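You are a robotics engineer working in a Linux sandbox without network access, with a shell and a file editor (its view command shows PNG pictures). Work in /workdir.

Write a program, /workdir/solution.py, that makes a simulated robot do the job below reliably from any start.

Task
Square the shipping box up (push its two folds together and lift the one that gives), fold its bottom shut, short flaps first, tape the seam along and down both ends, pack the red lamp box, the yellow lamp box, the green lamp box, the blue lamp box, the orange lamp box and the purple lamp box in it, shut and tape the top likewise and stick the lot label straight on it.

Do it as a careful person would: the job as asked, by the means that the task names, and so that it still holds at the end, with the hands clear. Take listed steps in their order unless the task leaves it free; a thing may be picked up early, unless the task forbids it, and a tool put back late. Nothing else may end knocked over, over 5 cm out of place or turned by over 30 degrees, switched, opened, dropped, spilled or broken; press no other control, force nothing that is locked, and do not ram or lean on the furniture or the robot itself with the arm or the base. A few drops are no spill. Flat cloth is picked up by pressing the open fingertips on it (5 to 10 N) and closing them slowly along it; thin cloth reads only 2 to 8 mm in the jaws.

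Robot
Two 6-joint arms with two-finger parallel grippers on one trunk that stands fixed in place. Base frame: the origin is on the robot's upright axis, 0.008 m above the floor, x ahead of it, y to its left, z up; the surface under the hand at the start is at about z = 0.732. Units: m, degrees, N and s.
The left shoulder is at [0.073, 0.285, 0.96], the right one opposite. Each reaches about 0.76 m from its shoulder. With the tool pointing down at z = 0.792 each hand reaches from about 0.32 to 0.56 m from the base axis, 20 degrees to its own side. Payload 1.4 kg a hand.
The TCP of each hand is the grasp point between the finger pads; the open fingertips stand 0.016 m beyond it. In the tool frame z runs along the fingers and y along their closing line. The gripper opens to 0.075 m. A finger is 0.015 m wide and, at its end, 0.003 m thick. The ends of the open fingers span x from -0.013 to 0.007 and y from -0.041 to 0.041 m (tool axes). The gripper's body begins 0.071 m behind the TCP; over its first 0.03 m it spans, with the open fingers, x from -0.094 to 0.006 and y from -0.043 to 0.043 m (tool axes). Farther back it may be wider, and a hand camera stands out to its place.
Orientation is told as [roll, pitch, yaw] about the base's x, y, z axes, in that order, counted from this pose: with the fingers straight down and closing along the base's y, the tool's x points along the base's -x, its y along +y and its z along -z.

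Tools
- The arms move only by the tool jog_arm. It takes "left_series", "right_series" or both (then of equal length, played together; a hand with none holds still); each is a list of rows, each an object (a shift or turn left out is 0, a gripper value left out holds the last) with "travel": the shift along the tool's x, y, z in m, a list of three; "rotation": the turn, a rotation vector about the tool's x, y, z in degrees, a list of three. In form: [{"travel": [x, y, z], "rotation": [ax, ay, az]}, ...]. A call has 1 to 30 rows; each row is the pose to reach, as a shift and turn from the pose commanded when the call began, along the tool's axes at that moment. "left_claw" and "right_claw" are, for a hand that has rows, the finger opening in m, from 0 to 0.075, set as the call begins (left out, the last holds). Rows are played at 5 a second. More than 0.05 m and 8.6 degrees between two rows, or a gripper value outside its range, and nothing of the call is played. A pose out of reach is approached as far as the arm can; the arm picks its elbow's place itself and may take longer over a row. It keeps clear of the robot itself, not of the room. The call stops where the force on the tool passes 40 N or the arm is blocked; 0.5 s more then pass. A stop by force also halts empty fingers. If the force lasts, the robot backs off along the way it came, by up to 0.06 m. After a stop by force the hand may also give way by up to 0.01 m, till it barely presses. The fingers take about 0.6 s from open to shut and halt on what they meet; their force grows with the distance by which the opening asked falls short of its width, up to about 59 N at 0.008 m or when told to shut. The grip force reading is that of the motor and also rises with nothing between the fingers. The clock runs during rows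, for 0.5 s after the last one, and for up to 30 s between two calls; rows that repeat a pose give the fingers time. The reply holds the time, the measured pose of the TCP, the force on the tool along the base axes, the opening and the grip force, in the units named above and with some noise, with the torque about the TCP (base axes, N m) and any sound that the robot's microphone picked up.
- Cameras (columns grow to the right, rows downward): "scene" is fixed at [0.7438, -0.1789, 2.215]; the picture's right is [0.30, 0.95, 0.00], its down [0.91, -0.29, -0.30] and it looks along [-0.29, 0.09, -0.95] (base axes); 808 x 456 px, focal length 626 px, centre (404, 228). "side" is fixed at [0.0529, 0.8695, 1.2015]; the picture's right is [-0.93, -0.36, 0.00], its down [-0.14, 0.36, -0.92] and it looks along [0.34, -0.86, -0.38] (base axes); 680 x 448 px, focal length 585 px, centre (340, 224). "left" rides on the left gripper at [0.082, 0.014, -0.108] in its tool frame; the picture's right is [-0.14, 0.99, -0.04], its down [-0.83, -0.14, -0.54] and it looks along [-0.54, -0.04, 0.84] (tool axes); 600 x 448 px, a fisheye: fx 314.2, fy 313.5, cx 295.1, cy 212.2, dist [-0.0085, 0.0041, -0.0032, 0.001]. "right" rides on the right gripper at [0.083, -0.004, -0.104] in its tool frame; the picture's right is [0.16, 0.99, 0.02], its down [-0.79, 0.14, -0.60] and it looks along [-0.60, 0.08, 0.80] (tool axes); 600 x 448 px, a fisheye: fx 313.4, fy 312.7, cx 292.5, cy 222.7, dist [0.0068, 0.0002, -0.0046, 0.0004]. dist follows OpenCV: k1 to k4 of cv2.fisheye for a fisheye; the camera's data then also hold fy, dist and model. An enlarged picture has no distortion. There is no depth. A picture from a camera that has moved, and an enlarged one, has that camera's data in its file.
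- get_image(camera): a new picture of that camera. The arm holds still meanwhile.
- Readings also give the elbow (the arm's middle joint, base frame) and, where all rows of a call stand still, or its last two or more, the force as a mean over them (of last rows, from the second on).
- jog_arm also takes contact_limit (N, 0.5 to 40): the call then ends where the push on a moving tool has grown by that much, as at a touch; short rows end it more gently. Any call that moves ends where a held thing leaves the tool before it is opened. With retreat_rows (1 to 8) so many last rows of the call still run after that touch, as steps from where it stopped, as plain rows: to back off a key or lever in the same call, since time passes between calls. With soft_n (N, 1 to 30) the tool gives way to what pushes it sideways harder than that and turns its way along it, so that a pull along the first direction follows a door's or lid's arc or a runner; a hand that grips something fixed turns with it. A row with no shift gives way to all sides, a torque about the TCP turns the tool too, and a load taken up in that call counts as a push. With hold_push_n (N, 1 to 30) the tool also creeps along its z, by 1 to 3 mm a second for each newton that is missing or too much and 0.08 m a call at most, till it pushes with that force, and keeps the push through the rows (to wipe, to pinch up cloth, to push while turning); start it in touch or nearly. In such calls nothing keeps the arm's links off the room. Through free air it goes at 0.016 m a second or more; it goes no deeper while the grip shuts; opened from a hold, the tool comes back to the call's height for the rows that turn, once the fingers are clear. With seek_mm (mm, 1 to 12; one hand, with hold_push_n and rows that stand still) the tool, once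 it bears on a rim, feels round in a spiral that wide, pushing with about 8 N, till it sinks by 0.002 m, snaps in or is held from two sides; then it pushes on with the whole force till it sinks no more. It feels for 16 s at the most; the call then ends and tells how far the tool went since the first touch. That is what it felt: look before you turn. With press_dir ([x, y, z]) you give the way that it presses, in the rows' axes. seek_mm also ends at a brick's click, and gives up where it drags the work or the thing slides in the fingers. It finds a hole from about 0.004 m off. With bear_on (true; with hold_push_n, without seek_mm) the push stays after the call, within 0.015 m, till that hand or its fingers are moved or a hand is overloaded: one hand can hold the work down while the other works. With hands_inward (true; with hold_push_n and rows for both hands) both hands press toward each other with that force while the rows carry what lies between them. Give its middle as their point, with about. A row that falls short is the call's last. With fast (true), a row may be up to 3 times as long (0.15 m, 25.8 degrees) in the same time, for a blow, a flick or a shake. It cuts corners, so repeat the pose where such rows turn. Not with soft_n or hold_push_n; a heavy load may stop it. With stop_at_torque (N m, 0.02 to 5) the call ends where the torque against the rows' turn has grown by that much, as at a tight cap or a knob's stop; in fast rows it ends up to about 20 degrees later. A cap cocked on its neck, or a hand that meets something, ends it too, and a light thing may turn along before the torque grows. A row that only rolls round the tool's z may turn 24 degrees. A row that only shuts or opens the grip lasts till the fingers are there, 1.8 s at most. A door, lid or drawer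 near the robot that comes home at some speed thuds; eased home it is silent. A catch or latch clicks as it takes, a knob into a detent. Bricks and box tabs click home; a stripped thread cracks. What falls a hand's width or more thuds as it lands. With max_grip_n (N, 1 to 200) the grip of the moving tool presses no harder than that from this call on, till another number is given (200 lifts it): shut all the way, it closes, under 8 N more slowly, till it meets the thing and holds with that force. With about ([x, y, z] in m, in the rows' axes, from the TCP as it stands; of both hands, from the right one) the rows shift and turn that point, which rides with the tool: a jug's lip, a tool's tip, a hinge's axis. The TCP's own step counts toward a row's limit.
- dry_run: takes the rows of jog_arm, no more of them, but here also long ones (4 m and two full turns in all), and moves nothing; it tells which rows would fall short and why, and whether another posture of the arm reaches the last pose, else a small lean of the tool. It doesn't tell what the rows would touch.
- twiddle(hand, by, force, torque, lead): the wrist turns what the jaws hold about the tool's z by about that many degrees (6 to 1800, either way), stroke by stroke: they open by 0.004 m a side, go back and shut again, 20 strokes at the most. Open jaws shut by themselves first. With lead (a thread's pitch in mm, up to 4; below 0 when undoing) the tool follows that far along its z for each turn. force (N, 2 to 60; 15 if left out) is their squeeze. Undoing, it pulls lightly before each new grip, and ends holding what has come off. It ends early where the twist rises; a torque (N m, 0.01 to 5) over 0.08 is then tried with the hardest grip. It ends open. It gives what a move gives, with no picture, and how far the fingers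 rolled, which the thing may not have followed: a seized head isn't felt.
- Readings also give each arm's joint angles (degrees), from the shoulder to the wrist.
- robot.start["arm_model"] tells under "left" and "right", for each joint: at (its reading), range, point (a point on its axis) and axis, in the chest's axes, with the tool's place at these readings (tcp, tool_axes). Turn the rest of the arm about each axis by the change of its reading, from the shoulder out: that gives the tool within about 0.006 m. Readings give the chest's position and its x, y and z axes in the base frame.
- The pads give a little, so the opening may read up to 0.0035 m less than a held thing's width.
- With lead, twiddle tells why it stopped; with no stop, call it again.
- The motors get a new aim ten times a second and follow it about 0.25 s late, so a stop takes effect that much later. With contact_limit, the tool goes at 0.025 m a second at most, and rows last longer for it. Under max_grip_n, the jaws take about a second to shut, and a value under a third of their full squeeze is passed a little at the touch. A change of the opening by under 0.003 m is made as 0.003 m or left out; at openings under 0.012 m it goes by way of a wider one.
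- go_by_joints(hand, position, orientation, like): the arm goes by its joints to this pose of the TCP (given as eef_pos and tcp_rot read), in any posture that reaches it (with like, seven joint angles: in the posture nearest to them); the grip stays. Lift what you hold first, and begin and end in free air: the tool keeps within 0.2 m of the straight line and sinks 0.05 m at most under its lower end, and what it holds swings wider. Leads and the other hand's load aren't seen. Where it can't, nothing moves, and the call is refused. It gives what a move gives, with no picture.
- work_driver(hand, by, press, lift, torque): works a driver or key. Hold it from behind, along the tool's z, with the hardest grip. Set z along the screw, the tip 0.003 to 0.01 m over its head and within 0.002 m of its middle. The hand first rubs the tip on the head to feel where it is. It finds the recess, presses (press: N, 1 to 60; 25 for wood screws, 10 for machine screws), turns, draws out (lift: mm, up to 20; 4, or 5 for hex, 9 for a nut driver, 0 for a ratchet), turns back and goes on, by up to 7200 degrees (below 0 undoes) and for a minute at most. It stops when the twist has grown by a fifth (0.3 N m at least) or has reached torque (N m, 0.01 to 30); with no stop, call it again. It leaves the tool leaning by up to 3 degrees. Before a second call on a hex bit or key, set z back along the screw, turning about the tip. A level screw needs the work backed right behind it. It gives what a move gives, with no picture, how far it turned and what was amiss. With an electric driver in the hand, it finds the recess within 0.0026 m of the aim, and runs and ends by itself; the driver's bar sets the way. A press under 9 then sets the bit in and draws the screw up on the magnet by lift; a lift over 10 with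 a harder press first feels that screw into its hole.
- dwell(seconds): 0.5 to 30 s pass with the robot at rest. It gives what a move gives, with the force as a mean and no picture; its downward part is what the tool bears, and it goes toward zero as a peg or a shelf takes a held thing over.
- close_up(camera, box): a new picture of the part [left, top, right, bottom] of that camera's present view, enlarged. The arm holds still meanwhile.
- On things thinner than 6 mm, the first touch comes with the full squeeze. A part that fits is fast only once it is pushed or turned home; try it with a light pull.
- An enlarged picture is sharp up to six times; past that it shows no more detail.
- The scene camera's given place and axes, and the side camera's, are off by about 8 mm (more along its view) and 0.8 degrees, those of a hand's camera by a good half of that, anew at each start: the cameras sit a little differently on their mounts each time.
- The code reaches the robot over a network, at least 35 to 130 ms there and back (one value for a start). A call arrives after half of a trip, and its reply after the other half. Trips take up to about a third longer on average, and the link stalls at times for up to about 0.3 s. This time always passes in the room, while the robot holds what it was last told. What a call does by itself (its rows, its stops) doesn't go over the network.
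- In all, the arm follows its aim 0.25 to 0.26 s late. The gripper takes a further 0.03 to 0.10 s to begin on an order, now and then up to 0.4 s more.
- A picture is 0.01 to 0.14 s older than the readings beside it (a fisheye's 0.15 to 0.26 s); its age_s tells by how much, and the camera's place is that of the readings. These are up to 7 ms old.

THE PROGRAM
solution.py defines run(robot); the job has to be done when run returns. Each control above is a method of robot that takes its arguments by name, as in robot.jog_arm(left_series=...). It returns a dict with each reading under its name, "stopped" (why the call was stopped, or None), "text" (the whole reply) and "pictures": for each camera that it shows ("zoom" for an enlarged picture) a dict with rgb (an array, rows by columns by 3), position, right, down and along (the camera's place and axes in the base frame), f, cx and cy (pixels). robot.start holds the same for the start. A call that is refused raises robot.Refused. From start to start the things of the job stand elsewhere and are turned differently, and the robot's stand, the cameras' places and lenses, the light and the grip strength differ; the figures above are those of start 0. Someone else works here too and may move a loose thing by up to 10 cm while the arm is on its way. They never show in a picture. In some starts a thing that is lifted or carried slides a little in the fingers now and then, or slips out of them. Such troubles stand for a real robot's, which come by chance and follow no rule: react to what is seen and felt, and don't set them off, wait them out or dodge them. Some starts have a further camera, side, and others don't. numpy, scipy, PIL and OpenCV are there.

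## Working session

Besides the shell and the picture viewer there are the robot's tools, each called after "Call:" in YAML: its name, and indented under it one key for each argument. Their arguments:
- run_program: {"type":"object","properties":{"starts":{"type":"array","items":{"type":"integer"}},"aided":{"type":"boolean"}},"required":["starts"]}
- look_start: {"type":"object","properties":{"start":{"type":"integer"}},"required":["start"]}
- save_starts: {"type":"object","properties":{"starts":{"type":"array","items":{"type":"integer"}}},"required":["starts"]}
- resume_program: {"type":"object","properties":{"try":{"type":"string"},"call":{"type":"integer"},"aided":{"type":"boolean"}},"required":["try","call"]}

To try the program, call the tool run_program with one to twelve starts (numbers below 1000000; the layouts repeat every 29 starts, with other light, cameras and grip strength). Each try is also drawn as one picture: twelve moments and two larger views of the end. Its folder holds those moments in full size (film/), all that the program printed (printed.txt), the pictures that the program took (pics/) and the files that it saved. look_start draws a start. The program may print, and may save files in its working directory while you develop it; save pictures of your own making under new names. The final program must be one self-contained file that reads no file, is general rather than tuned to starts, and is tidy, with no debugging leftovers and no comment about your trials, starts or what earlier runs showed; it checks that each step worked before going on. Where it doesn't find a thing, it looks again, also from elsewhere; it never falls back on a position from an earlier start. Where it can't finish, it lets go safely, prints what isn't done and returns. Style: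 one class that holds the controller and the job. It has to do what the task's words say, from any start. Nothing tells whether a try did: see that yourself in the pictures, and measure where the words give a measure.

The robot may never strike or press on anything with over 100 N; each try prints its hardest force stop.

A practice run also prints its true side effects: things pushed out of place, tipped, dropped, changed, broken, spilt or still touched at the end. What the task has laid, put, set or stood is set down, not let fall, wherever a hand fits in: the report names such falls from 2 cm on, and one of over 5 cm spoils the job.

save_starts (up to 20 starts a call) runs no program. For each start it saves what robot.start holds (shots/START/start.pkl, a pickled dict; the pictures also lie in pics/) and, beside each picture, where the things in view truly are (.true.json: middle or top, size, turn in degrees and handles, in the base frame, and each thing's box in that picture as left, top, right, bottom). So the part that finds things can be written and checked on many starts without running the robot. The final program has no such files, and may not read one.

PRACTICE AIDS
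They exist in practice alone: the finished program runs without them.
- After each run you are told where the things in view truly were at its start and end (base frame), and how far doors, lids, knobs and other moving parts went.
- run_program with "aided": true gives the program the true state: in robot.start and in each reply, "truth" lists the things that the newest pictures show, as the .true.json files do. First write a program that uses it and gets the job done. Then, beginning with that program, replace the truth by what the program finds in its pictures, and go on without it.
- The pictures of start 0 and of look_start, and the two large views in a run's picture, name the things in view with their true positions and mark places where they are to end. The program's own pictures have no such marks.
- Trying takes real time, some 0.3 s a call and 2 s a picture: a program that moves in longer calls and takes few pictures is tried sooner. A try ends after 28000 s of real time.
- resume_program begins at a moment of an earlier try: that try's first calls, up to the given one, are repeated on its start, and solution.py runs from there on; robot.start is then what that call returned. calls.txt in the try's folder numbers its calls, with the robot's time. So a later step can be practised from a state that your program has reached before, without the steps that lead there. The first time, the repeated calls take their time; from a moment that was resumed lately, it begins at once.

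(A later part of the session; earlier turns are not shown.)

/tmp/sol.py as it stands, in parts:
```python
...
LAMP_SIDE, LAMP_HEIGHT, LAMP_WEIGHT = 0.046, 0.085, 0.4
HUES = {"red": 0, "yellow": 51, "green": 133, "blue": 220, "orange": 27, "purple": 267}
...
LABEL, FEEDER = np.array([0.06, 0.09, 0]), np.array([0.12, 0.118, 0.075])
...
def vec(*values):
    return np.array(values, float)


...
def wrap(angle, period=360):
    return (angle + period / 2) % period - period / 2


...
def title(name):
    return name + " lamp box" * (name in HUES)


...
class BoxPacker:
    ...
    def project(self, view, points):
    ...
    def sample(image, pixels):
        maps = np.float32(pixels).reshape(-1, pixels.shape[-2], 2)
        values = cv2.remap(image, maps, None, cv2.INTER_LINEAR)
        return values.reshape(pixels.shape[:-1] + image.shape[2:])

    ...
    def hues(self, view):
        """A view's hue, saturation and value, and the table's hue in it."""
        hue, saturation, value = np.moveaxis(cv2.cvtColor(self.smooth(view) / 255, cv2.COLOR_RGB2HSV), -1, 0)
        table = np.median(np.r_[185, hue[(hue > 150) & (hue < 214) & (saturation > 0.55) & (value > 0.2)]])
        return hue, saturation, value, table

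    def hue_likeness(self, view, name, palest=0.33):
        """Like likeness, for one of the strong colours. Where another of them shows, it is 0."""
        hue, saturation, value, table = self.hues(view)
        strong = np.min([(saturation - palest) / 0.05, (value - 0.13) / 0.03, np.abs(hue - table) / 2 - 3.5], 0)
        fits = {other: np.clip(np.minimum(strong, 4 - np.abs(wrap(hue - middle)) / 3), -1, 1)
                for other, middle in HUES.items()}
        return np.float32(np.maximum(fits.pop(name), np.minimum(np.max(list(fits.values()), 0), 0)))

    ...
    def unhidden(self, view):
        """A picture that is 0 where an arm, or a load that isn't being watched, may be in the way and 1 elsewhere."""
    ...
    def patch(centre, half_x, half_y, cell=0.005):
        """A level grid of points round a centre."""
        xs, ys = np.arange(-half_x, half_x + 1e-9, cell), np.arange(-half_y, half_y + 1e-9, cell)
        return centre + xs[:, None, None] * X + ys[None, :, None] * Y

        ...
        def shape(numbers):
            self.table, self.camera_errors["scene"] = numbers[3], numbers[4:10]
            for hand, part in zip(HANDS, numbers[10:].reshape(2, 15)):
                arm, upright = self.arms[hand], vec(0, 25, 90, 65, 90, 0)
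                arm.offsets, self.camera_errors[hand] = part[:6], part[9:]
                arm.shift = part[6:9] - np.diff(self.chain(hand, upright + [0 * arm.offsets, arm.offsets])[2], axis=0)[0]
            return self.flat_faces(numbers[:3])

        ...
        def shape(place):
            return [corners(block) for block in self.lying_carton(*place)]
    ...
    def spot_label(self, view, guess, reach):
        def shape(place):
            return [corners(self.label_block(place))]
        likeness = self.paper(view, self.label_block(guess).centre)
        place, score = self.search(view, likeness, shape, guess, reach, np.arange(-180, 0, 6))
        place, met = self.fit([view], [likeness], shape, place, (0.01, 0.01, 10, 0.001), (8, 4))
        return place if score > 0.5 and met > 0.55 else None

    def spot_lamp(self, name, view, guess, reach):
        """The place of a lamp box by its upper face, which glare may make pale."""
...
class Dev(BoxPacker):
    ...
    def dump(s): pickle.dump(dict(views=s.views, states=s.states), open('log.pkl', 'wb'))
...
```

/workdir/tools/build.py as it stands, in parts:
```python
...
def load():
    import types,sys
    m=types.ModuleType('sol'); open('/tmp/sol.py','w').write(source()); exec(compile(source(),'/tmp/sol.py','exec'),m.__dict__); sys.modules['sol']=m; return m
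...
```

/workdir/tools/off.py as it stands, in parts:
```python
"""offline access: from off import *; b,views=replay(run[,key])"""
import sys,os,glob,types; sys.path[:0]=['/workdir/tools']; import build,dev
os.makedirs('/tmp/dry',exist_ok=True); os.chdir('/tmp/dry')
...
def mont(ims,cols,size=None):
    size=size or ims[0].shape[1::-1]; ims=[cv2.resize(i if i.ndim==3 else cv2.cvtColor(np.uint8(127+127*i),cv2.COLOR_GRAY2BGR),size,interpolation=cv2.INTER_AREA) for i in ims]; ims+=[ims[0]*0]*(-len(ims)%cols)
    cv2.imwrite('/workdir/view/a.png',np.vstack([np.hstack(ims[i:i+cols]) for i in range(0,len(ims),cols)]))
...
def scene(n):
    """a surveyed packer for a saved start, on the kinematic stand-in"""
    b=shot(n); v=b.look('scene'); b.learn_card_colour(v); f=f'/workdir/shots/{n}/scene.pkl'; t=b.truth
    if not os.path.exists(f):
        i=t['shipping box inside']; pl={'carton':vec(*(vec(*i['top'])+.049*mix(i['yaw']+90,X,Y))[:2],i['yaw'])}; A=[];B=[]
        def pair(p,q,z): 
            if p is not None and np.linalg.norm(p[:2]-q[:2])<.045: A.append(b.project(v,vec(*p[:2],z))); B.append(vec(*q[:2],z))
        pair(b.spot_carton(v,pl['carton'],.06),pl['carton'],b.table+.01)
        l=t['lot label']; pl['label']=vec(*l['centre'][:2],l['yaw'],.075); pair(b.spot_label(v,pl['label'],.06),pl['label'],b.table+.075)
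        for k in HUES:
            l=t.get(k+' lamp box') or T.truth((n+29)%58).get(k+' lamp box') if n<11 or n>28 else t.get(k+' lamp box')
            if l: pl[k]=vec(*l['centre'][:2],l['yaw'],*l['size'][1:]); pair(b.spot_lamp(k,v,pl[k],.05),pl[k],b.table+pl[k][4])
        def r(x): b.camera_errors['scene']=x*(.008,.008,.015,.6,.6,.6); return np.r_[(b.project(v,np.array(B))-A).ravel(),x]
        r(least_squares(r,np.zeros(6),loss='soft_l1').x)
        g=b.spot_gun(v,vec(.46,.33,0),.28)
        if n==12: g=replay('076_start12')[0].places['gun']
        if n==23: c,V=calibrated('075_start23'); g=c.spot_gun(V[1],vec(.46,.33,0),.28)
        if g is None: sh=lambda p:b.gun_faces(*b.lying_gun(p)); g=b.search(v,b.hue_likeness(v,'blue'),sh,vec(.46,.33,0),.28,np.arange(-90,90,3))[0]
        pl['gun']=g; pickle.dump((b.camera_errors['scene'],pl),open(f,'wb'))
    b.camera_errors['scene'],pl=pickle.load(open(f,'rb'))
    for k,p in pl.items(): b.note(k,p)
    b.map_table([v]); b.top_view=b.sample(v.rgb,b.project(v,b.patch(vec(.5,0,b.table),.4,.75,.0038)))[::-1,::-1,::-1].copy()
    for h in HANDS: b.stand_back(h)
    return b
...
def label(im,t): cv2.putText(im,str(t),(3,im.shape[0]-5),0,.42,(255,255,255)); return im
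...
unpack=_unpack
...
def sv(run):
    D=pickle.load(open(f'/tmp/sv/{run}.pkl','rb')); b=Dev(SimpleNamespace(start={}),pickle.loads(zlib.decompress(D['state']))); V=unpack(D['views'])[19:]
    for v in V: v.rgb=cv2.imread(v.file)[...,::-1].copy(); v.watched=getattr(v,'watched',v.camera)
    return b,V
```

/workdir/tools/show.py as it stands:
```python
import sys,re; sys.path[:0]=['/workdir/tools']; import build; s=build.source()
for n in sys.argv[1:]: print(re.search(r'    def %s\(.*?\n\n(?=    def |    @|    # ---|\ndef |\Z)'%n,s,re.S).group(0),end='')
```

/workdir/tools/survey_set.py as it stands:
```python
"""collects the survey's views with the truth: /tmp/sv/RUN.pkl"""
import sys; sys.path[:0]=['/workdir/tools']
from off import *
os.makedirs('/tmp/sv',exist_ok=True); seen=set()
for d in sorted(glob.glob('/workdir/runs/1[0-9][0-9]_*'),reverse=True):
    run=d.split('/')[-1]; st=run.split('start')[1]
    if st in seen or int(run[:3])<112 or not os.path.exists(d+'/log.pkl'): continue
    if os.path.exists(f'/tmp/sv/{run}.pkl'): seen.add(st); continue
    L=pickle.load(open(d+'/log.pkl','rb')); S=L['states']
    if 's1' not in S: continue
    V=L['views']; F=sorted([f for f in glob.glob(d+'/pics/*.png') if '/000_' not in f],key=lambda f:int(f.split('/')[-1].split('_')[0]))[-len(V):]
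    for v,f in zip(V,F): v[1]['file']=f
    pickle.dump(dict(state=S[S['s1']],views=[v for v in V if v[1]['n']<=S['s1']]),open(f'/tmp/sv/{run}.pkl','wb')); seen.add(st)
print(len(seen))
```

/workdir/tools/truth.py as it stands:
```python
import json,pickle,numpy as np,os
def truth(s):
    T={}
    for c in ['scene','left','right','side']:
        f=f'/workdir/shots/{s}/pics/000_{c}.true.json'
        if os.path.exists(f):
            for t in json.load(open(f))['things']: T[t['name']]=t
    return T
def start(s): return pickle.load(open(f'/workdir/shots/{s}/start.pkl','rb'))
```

View /workdir/view/a.png

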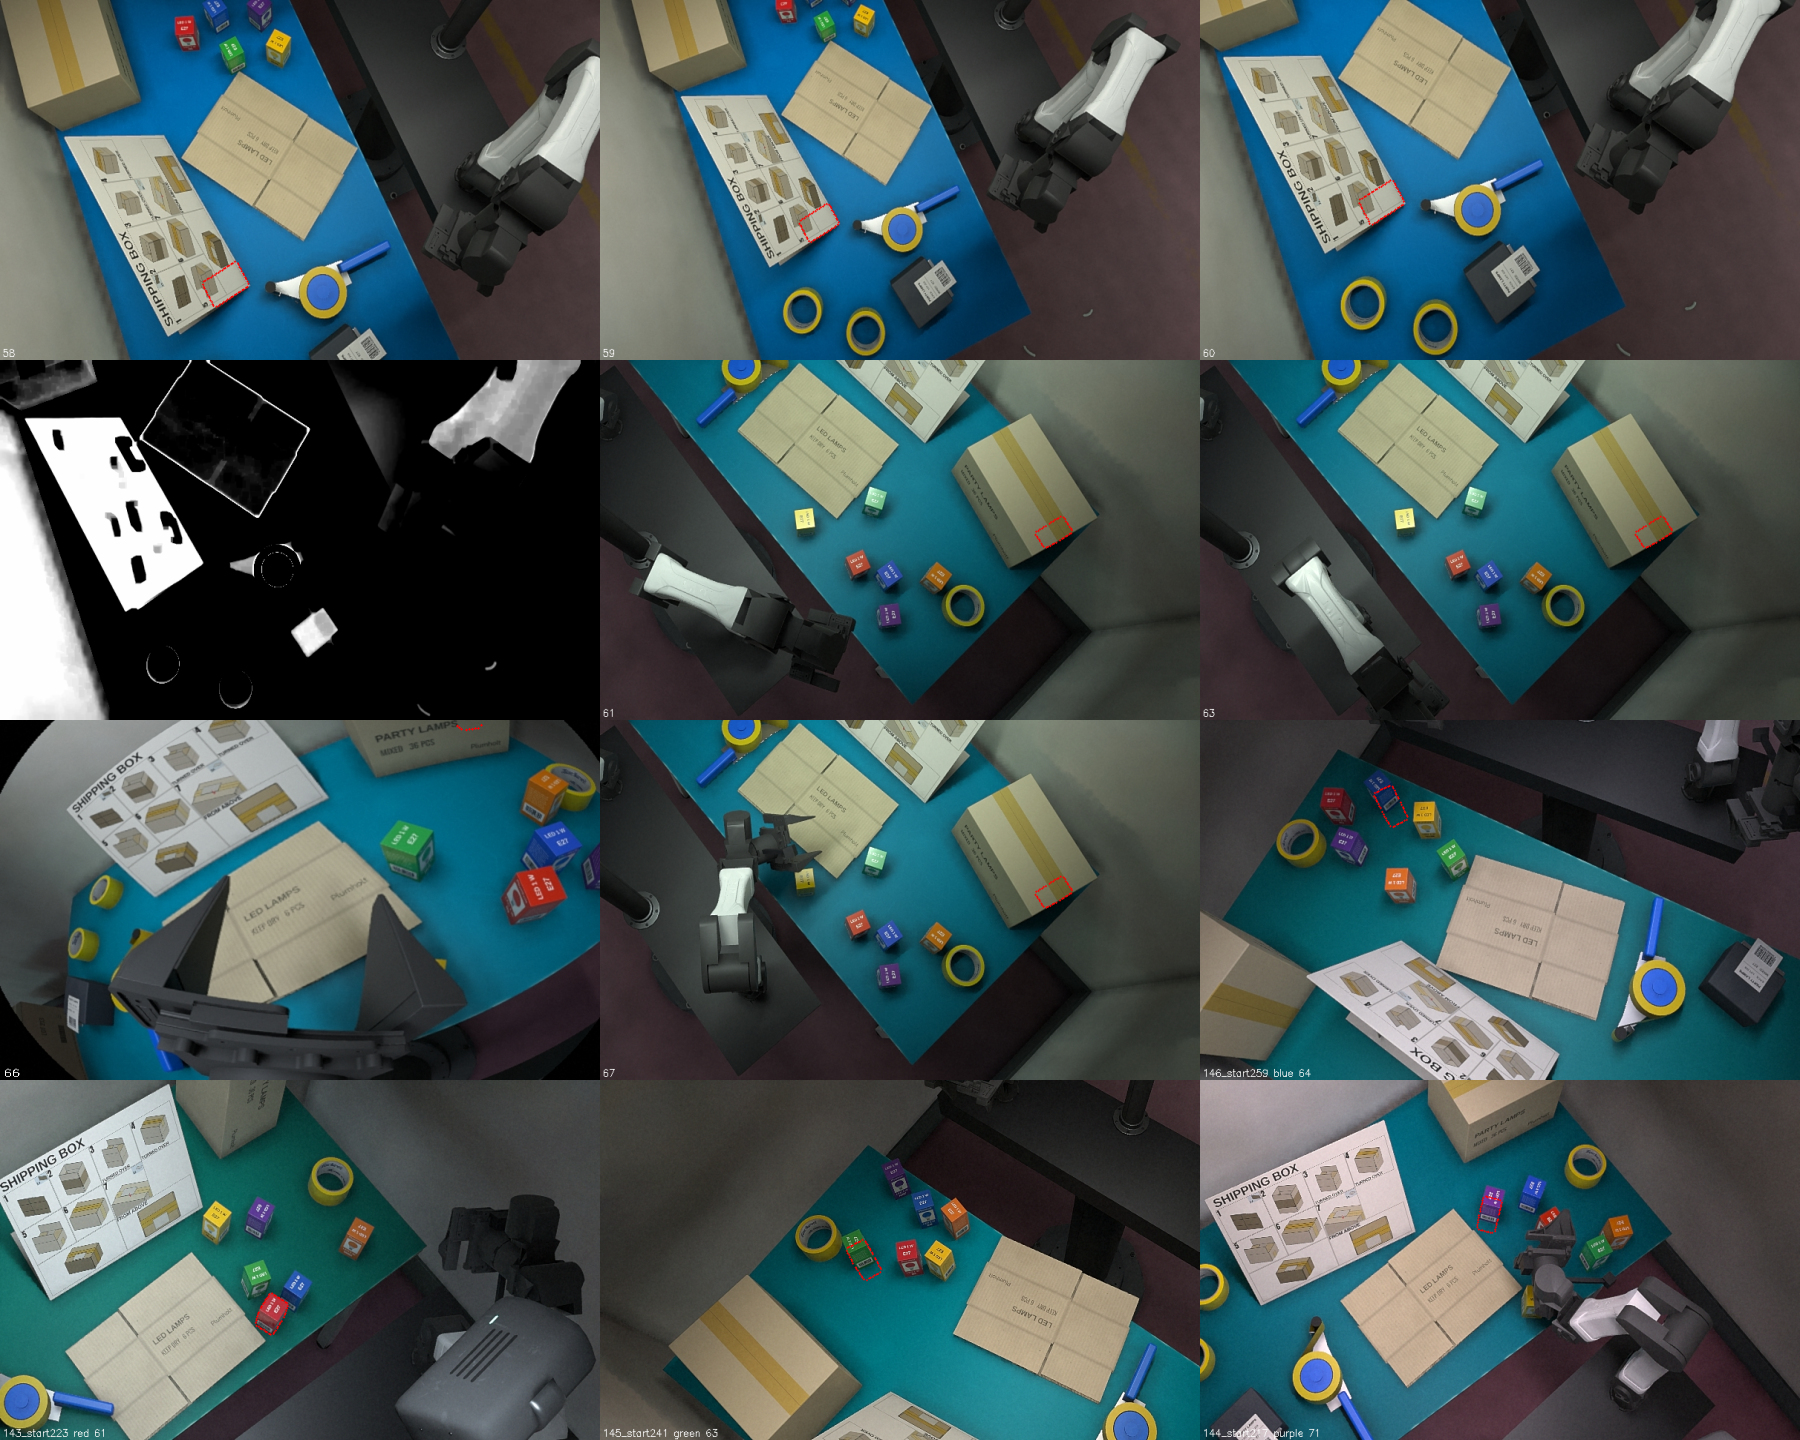

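```bash
cd /workdir; cat > tools/survey_eval.py <<'E'
"""survey_eval.py TAG PART: the finders on the survey's wide views"""
import sys; sys.path[:0]=['/workdir/tools']
from off import *
tag,part=sys.argv[1],int(sys.argv[2]); R=[]
for f in sorted(glob.glob('/tmp/sv/*.pkl'))[part::2]:
    run=f[8:-4]
    if len(sys.argv)>3 and run.split('start')[1] not in sys.argv[3:]: continue
    b,V=sv(run); t=b.truth; log=[]
    for m in ('search','fit'):
        setattr(b,m,lambda *a,m=m,**k:(lambda r:(log.append(round(float(r[1]),2)),r)[1])(getattr(BoxPacker,m)(b,*a,**k)))
    S=[v for v in V if v.camera=='scene']
    def pick(g,reach,size):
        area=b.patch(vec(*g[:2],b.table+.05),reach+size,reach+size,(reach+size)/2).reshape(-1,3)
        return min(S[1:-1],key=lambda v:round(np.linalg.norm(b.project(v,area).mean(0)-vec(*v.rgb.shape[1::-1])/2)/3))
    for k in ['label',*HUES]:
        g=vec(.46,.48,0,FEEDER[2]) if k=='label' else vec(.5,-.34,0,LAMP_SIDE,LAMP_HEIGHT,0)
        v=pick(g,*((.24,.04) if k=='label' else (.3,.02))); x=v.truth.get(title(k) if k in HUES else 'lot label') or t.get(title(k) if k in HUES else 'lot label')
        if not x: continue
        del log[:]; t0=time.process_time(); p=b.spot_label(v,g,.24) if k=='label' else b.spot_lamp(k,v,g,.3)
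        e=None if p is None else round(1000*np.linalg.norm(p[:2]-x['centre'][:2]),1)
        R.append((run,k,v.n,e,list(log),time.process_time()-t0))
        if e is None or e>7: print(run,k,v.n,e,log,flush=True)
pickle.dump(R,open(f'/tmp/sv_{tag}_{part}.pkl','wb'))
E
(./py tools/survey_eval.py a 0 > /tmp/sa0.txt &  ./py tools/survey_eval.py a 1 > /tmp/sa1.txt; wait); cat /tmp/sa0.txt /tmp/sa1.txt | sort
```

```text
117_start25 purple 61 None [0.35, 0.0, 0.35, 0.0]
120_start4 green 61 8.1 [0.93, 0.75]
122_start129 yellow 61 None [0.35, 0.0, 0.36, 0.35]
122_start133 purple 61 None [0.52, 0.9, 0.52, 0.9]
123_start154 green 61 None [0.71, 0.25, 0.71, 0.25]
123_start161 green 61 None [0.45, 0.85, 0.45, 0.85]
123_start166 purple 61 None [0.46, 0.46, 0.46, 0.46]
131_start183 green 61 None [0.63, 0.4, 0.64, 0.35]
131_start184 purple 62 None [0.42, 0.0, 0.42, 0.0]
139_start221 blue 61 None [0.35, 0.05, 0.35, 0.05]
144_start217 blue 61 28.3 [0.81, 0.6]
144_start217 purple 61 25.1 [0.72, 0.65]
144_start229 purple 61 None [0.38, 0.0, 0.5, 0.35]
144_start232 label 60 7.1 [0.92, 1.0]
145_start235 green 61 None [0.54, 0.9, 0.54, 0.9]
145_start235 purple 61 None [0.35, 0.0, 0.35, 0.0]
145_start241 green 61 25.8 [0.67, 0.6]
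145_start244 purple 61 None [0.36, 0.0, 0.36, 0.0]
145_start244 red 61 None [0.36, 0.0, 0.36, 0.0]
146_start256 label 60 331.2 [0.74, 0.56]
146_start259 blue 61 None [0.78, 0.35, 0.78, 0.35]
146_start260 red 61 None [0.54, 0.7, 0.55, 0.7]
146_start260 yellow 61 647.6 [0.7, 0.7]
```

```bash
cd /workdir; cat > /tmp/s3.py <<'E'
import sys; sys.path[:0]=['/workdir/tools']
from off import *
R=[r for p in (0,1) for r in pickle.load(open(f'/tmp/sv_{sys.argv[1]}_{p}.pkl','rb'))]
for lab in (True,False):
    g=[r for r in R if (r[1]=='label')==lab and r[3] is not None and r[3]<10]
    print(len(g),np.percentile([r[4][-2:]+[r[3],r[5]] for r in g],[0,1,5,50,99],axis=0).T)
ims=[]
for run,k,n,e,log,_ in sorted(R,key=lambda r:r[:2]):
    if (e is None or e>10) and k!='label':
        b,V=sv(run); v=[v for v in V if v.n==n][0]; x=v.truth.get(title(k)) or b.truth[title(k)]; c=np.int32(b.project(v,vec(*x['centre'])+.03*Z))
        def crop(i): return cv2.resize(cv2.getRectSubPix(i,(80,80),tuple(map(float,c))),(200,200),interpolation=cv2.INTER_NEAREST)
        ims+=[label(crop(np.ascontiguousarray(v.rgb[...,::-1])),f'{run[9:]} {k} {e}'),crop(b.hue_likeness(v,k,.33)*b.unhidden(v))]
        h,s,val,tb=b.hues(v); P_=b.project(v,b.patch(vec(*x['centre'])+.0425*Z,.018,.018,.003))
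        print(run,k,[np.percentile(b.sample(np.ascontiguousarray(i),P_),[20,50,80]).round(2) for i in (h,s,val)],tb)
mont(ims,8)
E
./py /tmp/s3.py a
```

```text
138 [[0.68   0.8074 0.84   0.9    0.9363]
 [0.93   0.94   0.94   1.     1.    ]
 [0.5    0.574  1.1    3.3    6.604 ]
 [0.3078 0.3155 0.3214 0.3815 0.5587]]
814 [[0.57   0.6739 0.76   0.88   0.96  ]
 [0.6    0.65   0.75   0.95   1.    ]
 [0.1    0.2    0.6    2.1    6.174 ]
 [0.1886 0.1948 0.2021 0.2375 0.343 ]]
117_start25 purple [array([248.63, 253.74, 255.89]), array([0.35, 0.46, 0.5 ]), array([0.59, 0.61, 0.68])] 195.53128
122_start129 yellow [array([50.38, 58.67, 67.02]), array([0.12, 0.18, 0.28]), array([0.83, 0.87, 0.9 ])] 164.81792
122_start133 purple [array([246.85, 254.43, 257.57]), array([0.33, 0.45, 0.51]), array([0.57, 0.6 , 0.67])] 190.02014
123_start154 green [array([121.26, 122.5 , 123.51]), array([0.5 , 0.67, 0.71]), array([0.41, 0.43, 0.47])] 157.20033
123_start161 green [array([142.54, 145.21, 151.84]), array([0.47, 0.67, 0.72]), array([0.51, 0.53, 0.6 ])] 204.0115
123_start166 purple [array([249.  , 255.04, 256.69]), array([0.42, 0.58, 0.62]), array([0.62, 0.64, 0.69])] 175.84691
131_start183 green [array([118.36, 121.73, 123.7 ]), array([0.44, 0.65, 0.71]), array([0.35, 0.37, 0.41])] 165.78673
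131_start184 purple [array([246.5 , 253.91, 256.28]), array([0.46, 0.63, 0.67]), array([0.51, 0.53, 0.58])] 200.95015
139_start221 blue [array([231.73, 233.16, 234.33]), array([0.27, 0.32, 0.39]), array([0.81, 0.85, 0.88])] 206.73692
144_start217 blue [array([226.84, 228.12, 230.55]), array([0.52, 0.75, 0.8 ]), array([0.71, 0.73, 0.76])] 190.72812
144_start217 purple [array([276.01, 277.08, 278.26]), array([0.43, 0.59, 0.66]), array([0.59, 0.61, 0.67])] 190.72812
144_start229 purple [array([239.37, 250.38, 254.27]), array([0.37, 0.57, 0.62]), array([0.6 , 0.62, 0.72])] 191.03625
145_start235 green [array([139.24, 143.2 , 154.51]), array([0.47, 0.69, 0.72]), array([0.29, 0.31, 0.35])] 205.98813
145_start235 purple [array([243.56, 251.19, 254.12]), array([0.44, 0.62, 0.66]), array([0.42, 0.45, 0.5 ])] 205.98813
145_start241 green [array([118.17, 120.89, 123.32]), array([0.44, 0.59, 0.63]), array([0.42, 0.44, 0.49])] 185.10571
145_start244 purple [array([235.7 , 240.5 , 244.07]), array([0.35, 0.41, 0.46]), array([0.75, 0.8 , 0.84])] 174.96283
145_start244 red [array([238.55, 299.36, 325.75]), array([0.08, 0.11, 0.19]), array([0.83, 0.87, 0.94])] 174.96283
146_start259 blue [array([219.51, 220.73, 222.44]), array([0.53, 0.77, 0.82]), array([0.34, 0.36, 0.39])] 186.46666
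146_start260 red [array([10.94, 11.72, 13.47]), array([0.47, 0.61, 0.67]), array([0.67, 0.69, 0.73])] 190.38503
146_start260 yellow [array([59.34, 60.31, 61.72]), array([0.34, 0.37, 0.41]), array([0.86, 0.93, 0.96])] 190.38503
```

View /workdir/view/a.png

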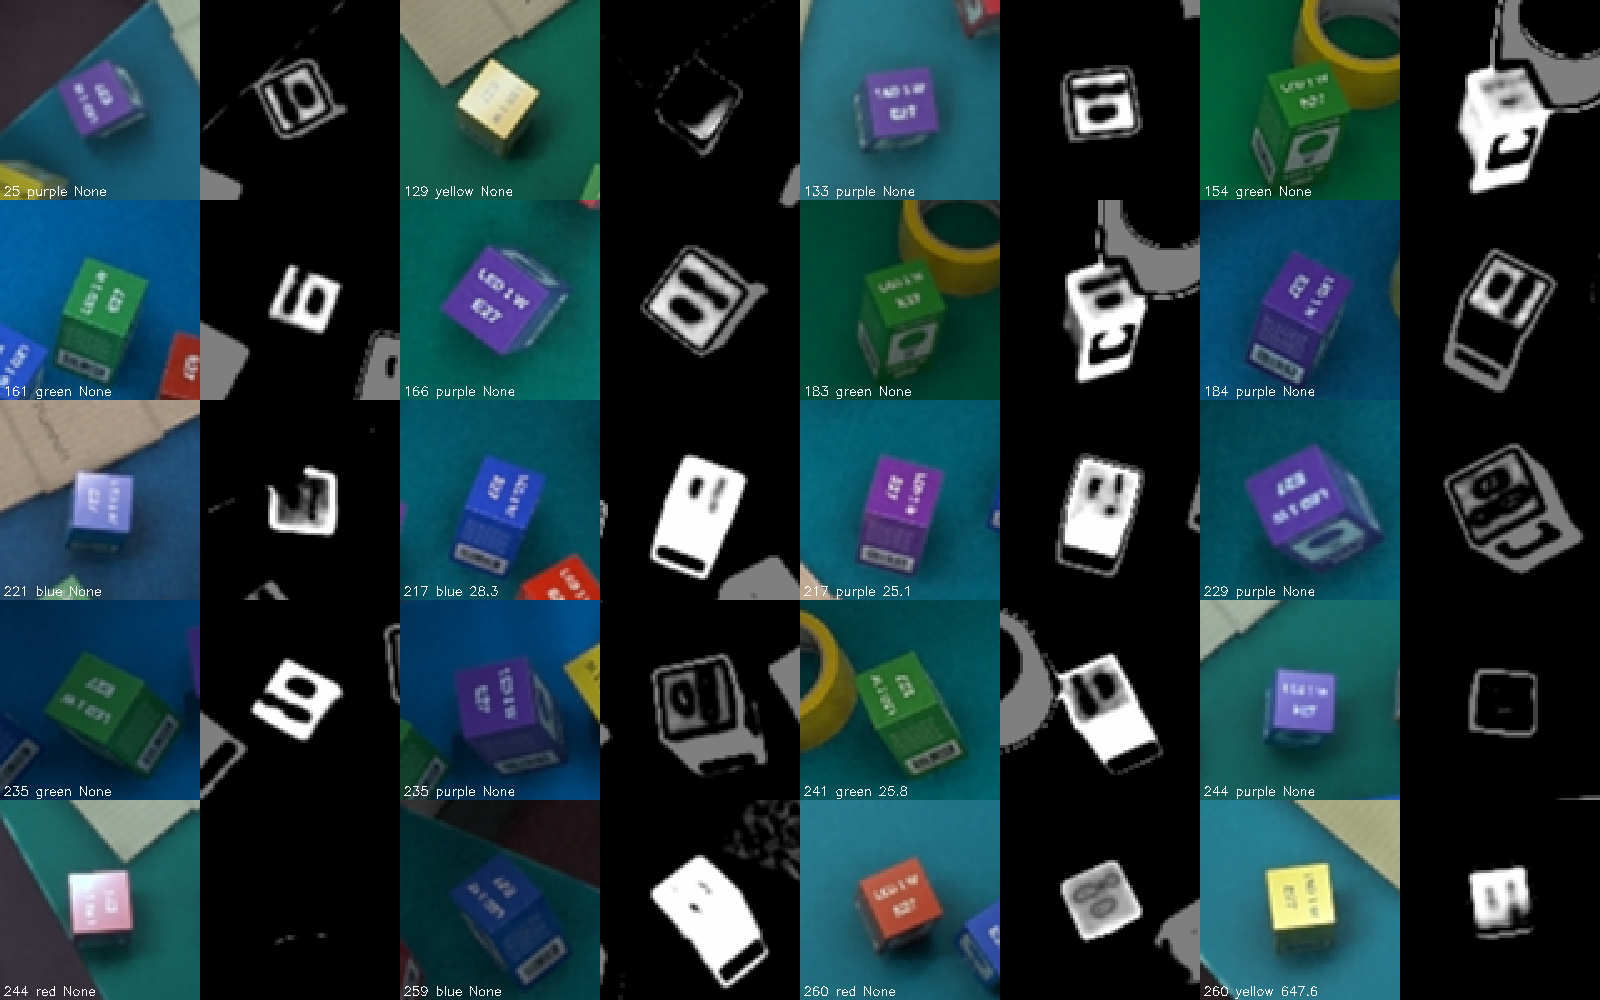

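```bash
cd /workdir; cat > /tmp/s4.py <<'E'
import sys; sys.path[:0]=['/workdir/tools']
from off import *
H={k:[] for k in HUES}; TB=[]; case=[]
for f in sorted(glob.glob('/tmp/sv/*.pkl')):
    b,V=sv(f[8:-4]); v=V[3]; h,s,val,tb=b.hues(v); TB.append(tb)
    for k in HUES:
        x=v.truth.get(title(k))
        if not x: continue
        P_=b.project(v,b.patch(vec(*x['centre'])+.0425*Z,.016,.016,.002)); hh,ss,vv=(b.sample(np.ascontiguousarray(i),P_).ravel() for i in (np.float32(wrap(h-HUES[k])),s,val))
        m=ss>np.median(ss); H[k].append((HUES[k]+np.median(hh[m]),np.median(ss[m]),np.median(vv[m]),HUES[k]+np.median(hh[m])-tb))
for k in H: print(k,np.percentile(H[k],[0,2,10,50,90,98,100],axis=0).T.round(2))
print(np.percentile(TB,[0,2,50,98,100]))
E
./py /tmp/s4.py; grep -n "HUES\[\|HUES.items\|HUES.values" src/*.py; grep -n "self.search(" src/*.py | cut -c1-170
```

```text
red [[ -39.95   -6.27   -4.38    1.65    6.93    9.38   11.28]
 [   0.15    0.57    0.67    0.78    0.83    0.86    0.9 ]
 [   0.3     0.36    0.43    0.63    0.74    0.85    0.99]
 [-214.92 -207.87 -201.15 -183.8  -161.72 -157.2  -154.56]]
yellow [[  41.81   43.59   45.06   49.65   55.02   57.89   59.56]
 [   0.22    0.49    0.67    0.88    0.97    0.98    0.99]
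 [   0.41    0.46    0.58    0.76    0.9     0.94    0.99]
 [-160.75 -157.92 -152.47 -135.19 -114.2  -108.45 -103.08]]
green [[121.28 122.83 125.87 131.92 138.4  140.31 142.75]
 [  0.33   0.41   0.58   0.66   0.71   0.75   0.77]
 [  0.3    0.32   0.37   0.51   0.61   0.71   0.79]
 [-77.25 -73.76 -69.62 -52.88 -32.41 -28.48 -25.41]]
blue [[216.67 217.08 218.41 221.37 225.32 227.56 232.84]
 [  0.36   0.59   0.72   0.79   0.84   0.85   0.87]
 [  0.28   0.35   0.48   0.66   0.78   0.85   0.91]
 [ 14.99  16.47  19.71  37.5   56.67  60.19  63.69]]
orange [[  18.87   22.5    23.34   27.97   31.73   34.41   36.33]
 [   0.41    0.55    0.71    0.83    0.9     0.93    0.95]
 [   0.37    0.4     0.51    0.7     0.86    0.96    0.98]
 [-183.94 -178.38 -174.54 -156.57 -136.1  -131.57 -126.79]]
purple [[243.24 254.88 260.31 267.07 272.11 276.11 276.79]
 [  0.36   0.42   0.55   0.61   0.65   0.68   0.7 ]
 [  0.27   0.31   0.36   0.5    0.6    0.7    0.8 ]
 [ 47.57  56.29  63.51  81.72 103.17 112.   117.25]]
[155.3467 157.5766 184.6371 206.0216 206.7369]
src/30_vision.py:85:                for other, middle in HUES.items()}
src/40_survey.py:16:            place, score = self.search(view, likeness, shape, start, reach, guess[2] + np.arange(-51, 52, 3))
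src/40_survey.py:28:            start, _ = self.search(view, likeness, shape, guess, reach, guess[2] + np.arange(-48, 49, 4))
src/40_survey.py:37:        place, score = self.search(view, likeness, shape, guess, reach, np.arange(-180, 180, 6))
src/40_survey.py:45:        place, score = self.search(view, likeness, shape, guess, reach, np.arange(-180, 0, 6))
src/40_survey.py:57:            place, score = self.search(view, cv2.morphologyEx(likeness, cv2.MORPH_CLOSE, kernel), top, guess, reach,
```

```bash
cd /workdir; grep -c . /dev/null; grep -H "FALLEN ('right'\|(right hand): the held" runs/1*/out.txt | cut -c1-170; cat > /tmp/s5.py <<'E'
import sys; sys.path[:0]=['/workdir/tools']
from off import *
for d in sorted(glob.glob('/workdir/runs/*/log.pkl')):
    try: V=unpack(pickle.load(open(d,'rb'))['views'])
    except Exception as e: continue
    o={}
    for v in V:
        for k,t in getattr(v,'truth',{}).items():
            if 'lamp' in k and abs(t.get('tilt',0) or 0)>80: o.setdefault(k,[]).append((v.n,v.camera[0]))
    if o: print(d.split('/')[-2],{k:x[:8] for k,x in o.items()})
E
./py /tmp/s5.py
```

```text
0
runs/104_start0/out.txt:[211] !! stopped in row 5 (right hand): the held thing left the tool; the commanded pose is now the measured one
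runs/104_start1/out.txt:[208] !! stopped in row 5 (right hand): the held thing left the tool; the commanded pose is now the measured one
runs/108_start9/out.txt:[205] !! stopped in row 1 (right hand): the held thing left the tool; the commanded pose is now the measured one
runs/110_start1/out.txt:[221] !! stopped in row 6 (right hand): the held thing left the tool; the commanded pose is now the measured one
runs/110_start4/out.txt: -22 -19 -13R -24 -33 -43R -51 -61[217] !! stopped in row 1 (right hand): the held thing left the tool; the commanded pose is now the measured one
runs/110_start8/out.txt:[220] !! stopped in row 5 (right hand): the held thing left the tool; the commanded pose is now the measured one
runs/112_start0/out.txt:[224] !! stopped in row 5 (right hand): the held thing left the tool; the commanded pose is now the measured one
runs/112_start0/out.txt:[451] !! stopped in row 5 (right hand): the held thing left the tool; the commanded pose is now the measured one
runs/112_start11/out.txt:[226] !! stopped in row 5 (right hand): the held thing left the tool; the commanded pose is now the measured one
runs/112_start11/out.txt:[487] !! stopped in row 6 (right hand): the held thing left the tool; the commanded pose is now the measured one
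runs/112_start9/out.txt: -20 -18R -13 -26R -33 -42R -50 -58[215] !! stopped in row 1 (right hand): the held thing left the tool; the commanded pose is now the measured on
runs/116_start18/out.txt:[247] !! stopped in row 5 (right hand): the held thing left the tool; the commanded pose is now the measured one
runs/116_start18/out.txt:[490] !! stopped in row 6 (right hand): the held thing left the tool; the commanded pose is now the measured one
runs/116_start20/out.txt:[263] !! stopped in row 5 (right hand): the held thing left the tool; the commanded pose is now the measured one
runs/116_start20/out.txt: -61SR[502] !! stopped in row 1 (right hand): the held thing left the tool; the commanded pose is now the measured one
runs/116_start22/out.txt: -22 -19R -13 -26R -34 -44R -51 -60[222] !! stopped in row 1 (right hand): the held thing left the tool; the commanded pose is now the measured o
runs/116_start23/out.txt:[227] !! stopped in row 6 (right hand): the held thing left the tool; the commanded pose is now the measured one
runs/116_start24/out.txt:[227] !! stopped in row 5 (right hand): the held thing left the tool; the commanded pose is now the measured one
runs/116_start24/out.txt: -60SR[462] !! stopped in row 1 (right hand): the held thing left the tool; the commanded pose is now the measured one
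runs/117_start1/out.txt:[228] !! stopped in row 6 (right hand): the held thing left the tool; the commanded pose is now the measured one
runs/117_start1/out.txt: -63SR[490] !! stopped in row 1 (right hand): the held thing left the tool; the commanded pose is now the measured one
runs/117_start22/out.txt:[212] !! stopped in row 1 (right hand): the held thing left the tool; the commanded pose is now the measured one
runs/117_start4/out.txt:[227] !! stopped in row 1 (right hand): the held thing left the tool; the commanded pose is now the measured one
runs/117_start5/out.txt:[508] !! stopped in row 6 (right hand): the held thing left the tool; the commanded pose is now the measured one
runs/117_start9/out.txt:[222] !! stopped in row 5 (right hand): the held thing left the tool; the commanded pose is now the measured one
runs/117_start9/out.txt:[474] !! stopped in row 5 (right hand): the held thing left the tool; the commanded pose is now the measured one
runs/118_start22/out.txt:[212] !! stopped in row 1 (right hand): the held thing left the tool; the commanded pose is now the measured one
runs/119_start22/out.txt:[212] !! stopped in row 1 (right hand): the held thing left the tool; the commanded pose is now the measured one
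runs/120_start12/out.txt: -23 -21 -16 -26R -34 -42 -51R[484] !! stopped in row 5 (right hand): the held thing left the tool; the commanded pose is now the measured one
runs/120_start20/out.txt: -21 -18 -13R -24R -34 -42R -51 -60[260] !! stopped in row 1 (right hand): the held thing left the tool; the commanded pose is now the measured o
runs/120_start20/out.txt:[502] !! stopped in row 1 (right hand): the held thing left the tool; the commanded pose is now the measured one
runs/120_start22/out.txt:[247] !! stopped in row 1 (right hand): the held thing left the tool; the commanded pose is now the measured one
runs/120_start22/out.txt: -24 -20R -15 -26R -35 -44R -52[514] !! stopped in row 1 (right hand): the held thing left the tool; the commanded pose is now the measured one
runs/122_start123/out.txt: -22 -20 -15R -25R -34 -43R -51[483] !! stopped in row 1 (right hand): the held thing left the tool; the commanded pose is now the measured one
runs/122_start129/out.txt: -19 -18 -14 -21 -30 -38R -47 -55[230] !! stopped in row 1 (right hand): the held thing left the tool; the commanded pose is now the measured on
runs/122_start129/out.txt: -21 -19 -14R -23 -33 -41R -50[485] !! stopped in row 1 (right hand): the held thing left the tool; the commanded pose is now the measured one
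runs/122_start131/out.txt: -18R -16 -12 -23R -32 -41R -50 -57[241] !! stopped in row 1 (right hand): the held thing left the tool; the commanded pose is now the measured 
runs/122_start131/out.txt: -20 -18R -13 -24R -31 -41R -49[482] !! stopped in row 1 (right hand): the held thing left the tool; the commanded pose is now the measured one
runs/122_start134/out.txt: -54SR[549] !! stopped in row 1 (right hand): the held thing left the tool; the commanded pose is now the measured one
runs/122_start134/out.txt: -55SR[623] !! stopped in row 4 (right hand): the held thing left the tool; the commanded pose is now the measured one
runs/123_start126/out.txt:[108] !! stopped in row 3 (right hand): the held thing left the tool; the commanded pose is now the measured one
runs/123_start126/out.txt:   FALLEN ('right', 'red') [ 0.3437 -0.2171  0.8331]
runs/123_start170/out.txt: -16R -11[494] !! stopped in row 2 (right hand): the held thing left the tool; the commanded pose is now the measured one
runs/124_start177/out.txt: -14[275] !! stopped in row 2 (right hand): the held thing left the tool; the commanded pose is now the measured one
runs/145_start235/out.txt:[505] !! stopped in row 1 (right hand): the held thing left the tool; the commanded pose is now the measured one
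runs/145_start246/out.txt:[460] !! stopped in row 1 (right hand): the held thing left the tool; the commanded pose is now the measured one
runs/146_start252/out.txt:[333] !! stopped in row 6 (right hand): the held thing left the tool; the commanded pose is now the measured one
runs/146_start252/out.txt:   FALLEN ('right', 'yellow') [ 0.3218 -0.302   0.9212]
104_start1 {'purple lamp box': [(400, 'r'), (403, 's'), (406, 's'), (413, 's'), (415, 's'), (417, 's'), (420, 's'), (422, 's')]}
```

```bash
cd /workdir; cp -r src /tmp/src_146; cat tools/ed.py; ./py tools/show.py hue_likeness search spot_label spot_lamp locate find_fallen things_moved
```

```text
def sub(f,a,b,n=1):
    f='/workdir/'+f if '/' in f else __import__('glob').glob(f'/workdir/src/{f}*')[0]; s=open(f).read()
    assert s.count(a)>=1 and (n==0 or s.count(a)==n),(f,a,s.count(a)); open(f,'w').write(s.replace(a,b))
def method(f,name,new):
    import re
    f=__import__('glob').glob(f'/workdir/src/{f}*')[0]; s=open(f).read()
    m=re.search(r'(    @staticmethod\n)?    def %s\(.*?\n\n(?=    def |    @|    # ---|\Z)'%name,s,re.S); assert m,name
    open(f,'w').write(s[:m.start()]+(new.strip('\n')+'\n\n' if new else '')+s[m.end():])
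    def hue_likeness(self, view, name, palest=0.33):
        """Like likeness, for one of the strong colours. Where another of them shows, it is 0."""
        hue, saturation, value, table = self.hues(view)
        strong = np.min([(saturation - palest) / 0.05, (value - 0.13) / 0.03, np.abs(hue - table) / 2 - 3.5], 0)
        fits = {other: np.clip(np.minimum(strong, 4 - np.abs(wrap(hue - middle)) / 3), -1, 1)
                for other, middle in HUES.items()}
        return np.float32(np.maximum(fits.pop(name), np.minimum(np.max(list(fits.values()), 0), 0)))

    def search(self, view, likeness, shape, guess, reach, yaws, depth=0):
        """The place within reach of the guess and the yaw at which shape(x, y, yaw, ...) best covers its colour.

        Sides that reach depth below the shape may have any colour.
        """
        likeness = likeness * self.unhidden(view)
        eye = self.camera_pose(view.camera, view.q)[0]
        best, best_score = guess, -np.inf
        for yaw in yaws:
            solids = shape(vec(*guess[:2], yaw, *guess[3:]))
            points = np.vstack(solids)
            middle, extent = (points.min(0) + points.max(0)) / 2, np.ptp(points, axis=0)
            cell = max(0.0015, extent.max() / 70)
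            span, extra = int((0.75 * np.linalg.norm(extent) + depth / 2) / cell), int(reach / cell) + 1
            ticks = np.arange(-span - extra, span + extra + 1) * cell
            grid = middle + ticks[:, None, None] * X + ticks[None, :, None] * Y
            inside, body = np.zeros((2, 2 * span + 1, 2 * span + 1), np.float32)
            for solid in solids:
                for mask, points in ((inside, solid), (body, np.vstack([solid, solid - depth * Z]))):
                    cast = eye + (points - eye) * ((middle[2] - eye[2]) / (points[:, 2:] - eye[2]))
                    cv2.fillConvexPoly(mask, cv2.convexHull(np.int32(np.round((cast - middle)[:, 1::-1] / cell + span))), 1)
            template = inside + body - cv2.dilate(body, np.ones((7, 7)))
            scores = cv2.matchTemplate(self.sample(likeness, self.project(view, grid)), template, cv2.TM_CCORR)
            score = scores.max() / np.abs(template).sum()
            if score > best_score:
                shift = (np.array(np.unravel_index(scores.argmax(), scores.shape)) - extra) * cell
                best, best_score = vec(*(guess[:2] + shift), yaw, *guess[3:]), score
        return best, best_score

    def spot_label(self, view, guess, reach):
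        def shape(place):
            return [corners(self.label_block(place))]
        likeness = self.paper(view, self.label_block(guess).centre)
        place, score = self.search(view, likeness, shape, guess, reach, np.arange(-180, 0, 6))
        place, met = self.fit([view], [likeness], shape, place, (0.01, 0.01, 10, 0.001), (8, 4))
        return place if score > 0.5 and met > 0.55 else None

    def spot_lamp(self, name, view, guess, reach):
        """The place of a lamp box by its upper face, which glare may make pale."""
        def top(place):
            return [corners(self.lamp_block(place))[slice(4) if place[5] else slice(1, 8, 2)]]
        size = min(150, np.ptp(self.project(view, top(vec(*guess[:5], 0))[0]), axis=0).mean())
        kernel, light = np.ones((2 * int(size / 12) + 1,) * 2), self.smooth(view).max(-1)
        for palest in (0.33, 0.2):
            likeness = self.hue_likeness(view, name, palest)
            place, score = self.search(view, cv2.morphologyEx(likeness, cv2.MORPH_CLOSE, kernel), top, guess, reach,
                                       np.arange(0, 90 + guess[5], 10), LAMP_SIDE if guess[5] else LAMP_HEIGHT)
            middle = self.project(view, self.patch(top(place)[0].mean(0), 0.015, 0.015, 0.002))
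            lit = np.clip(20 * (light / (1 + np.percentile(self.sample(light, middle), 35)) - 0.8), -1, likeness)
            place, met = self.fit([view], [cv2.morphologyEx(np.float32(lit), cv2.MORPH_CLOSE, kernel)], top, place,
                                  (0.01, 0.01, 20, 0.001, 0.0003, 0), (int(size / 8) + 3, 4))
            if score > 0.55 and met > 0.55:
                return place
        return None

    def locate(self, name, hand, guess=None, reach=0.13, near=False):
        """Finds a thing that lies within reach of where it was last seen, or of a guess."""
        spot, size = {"carton": (self.spot_carton, 0.2), "box": (self.spot_box, 0.12), "gun": (self.spot_gun, 0.08),
                      "label": (self.spot_label, 0.04)}.get(name, (partial(self.spot_lamp, name), 0.02))
        guess = self.places[name] if guess is None else guess
        area = self.patch(vec(*guess[:2], self.table + 0.05), reach + size, reach + size, (reach + size) / 2)
        for view in self.looks(hand, area.reshape(-1, 3), near):
            place = spot(view, guess, reach)
            if place is not None:
                return self.note(name, place)
        raise RuntimeError(f"the {title(name)} isn't to be seen")

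    def find_fallen(self):
        """Finds what has slipped out of a hand."""
        hand, name = self.fallen
        guess = vec(*self.pose(hand).p[:2], *self.places[name][2:])
        self.grip(hand, 0.05)
        self.stand_back(hand)
        self.locate(name, hand, guess, 0.25)

    def things_moved(self):
        """Looks over the lamp boxes that stand on the table, and tells whether one has been moved."""
        view, moved = self.look("scene", self.patch(vec(0.48, -0.3, self.table), 0.25, 0.35, 0.05).reshape(-1, 3)), False
        for name in HUES.keys() & self.obstacles.keys():
            place = self.spot_lamp(name, view, self.places[name], 0.12)
            if place is not None and np.linalg.norm((place - self.places[name])[:2]) > 0.012:
                moved = True
                self.note(name, place)
        return moved
```

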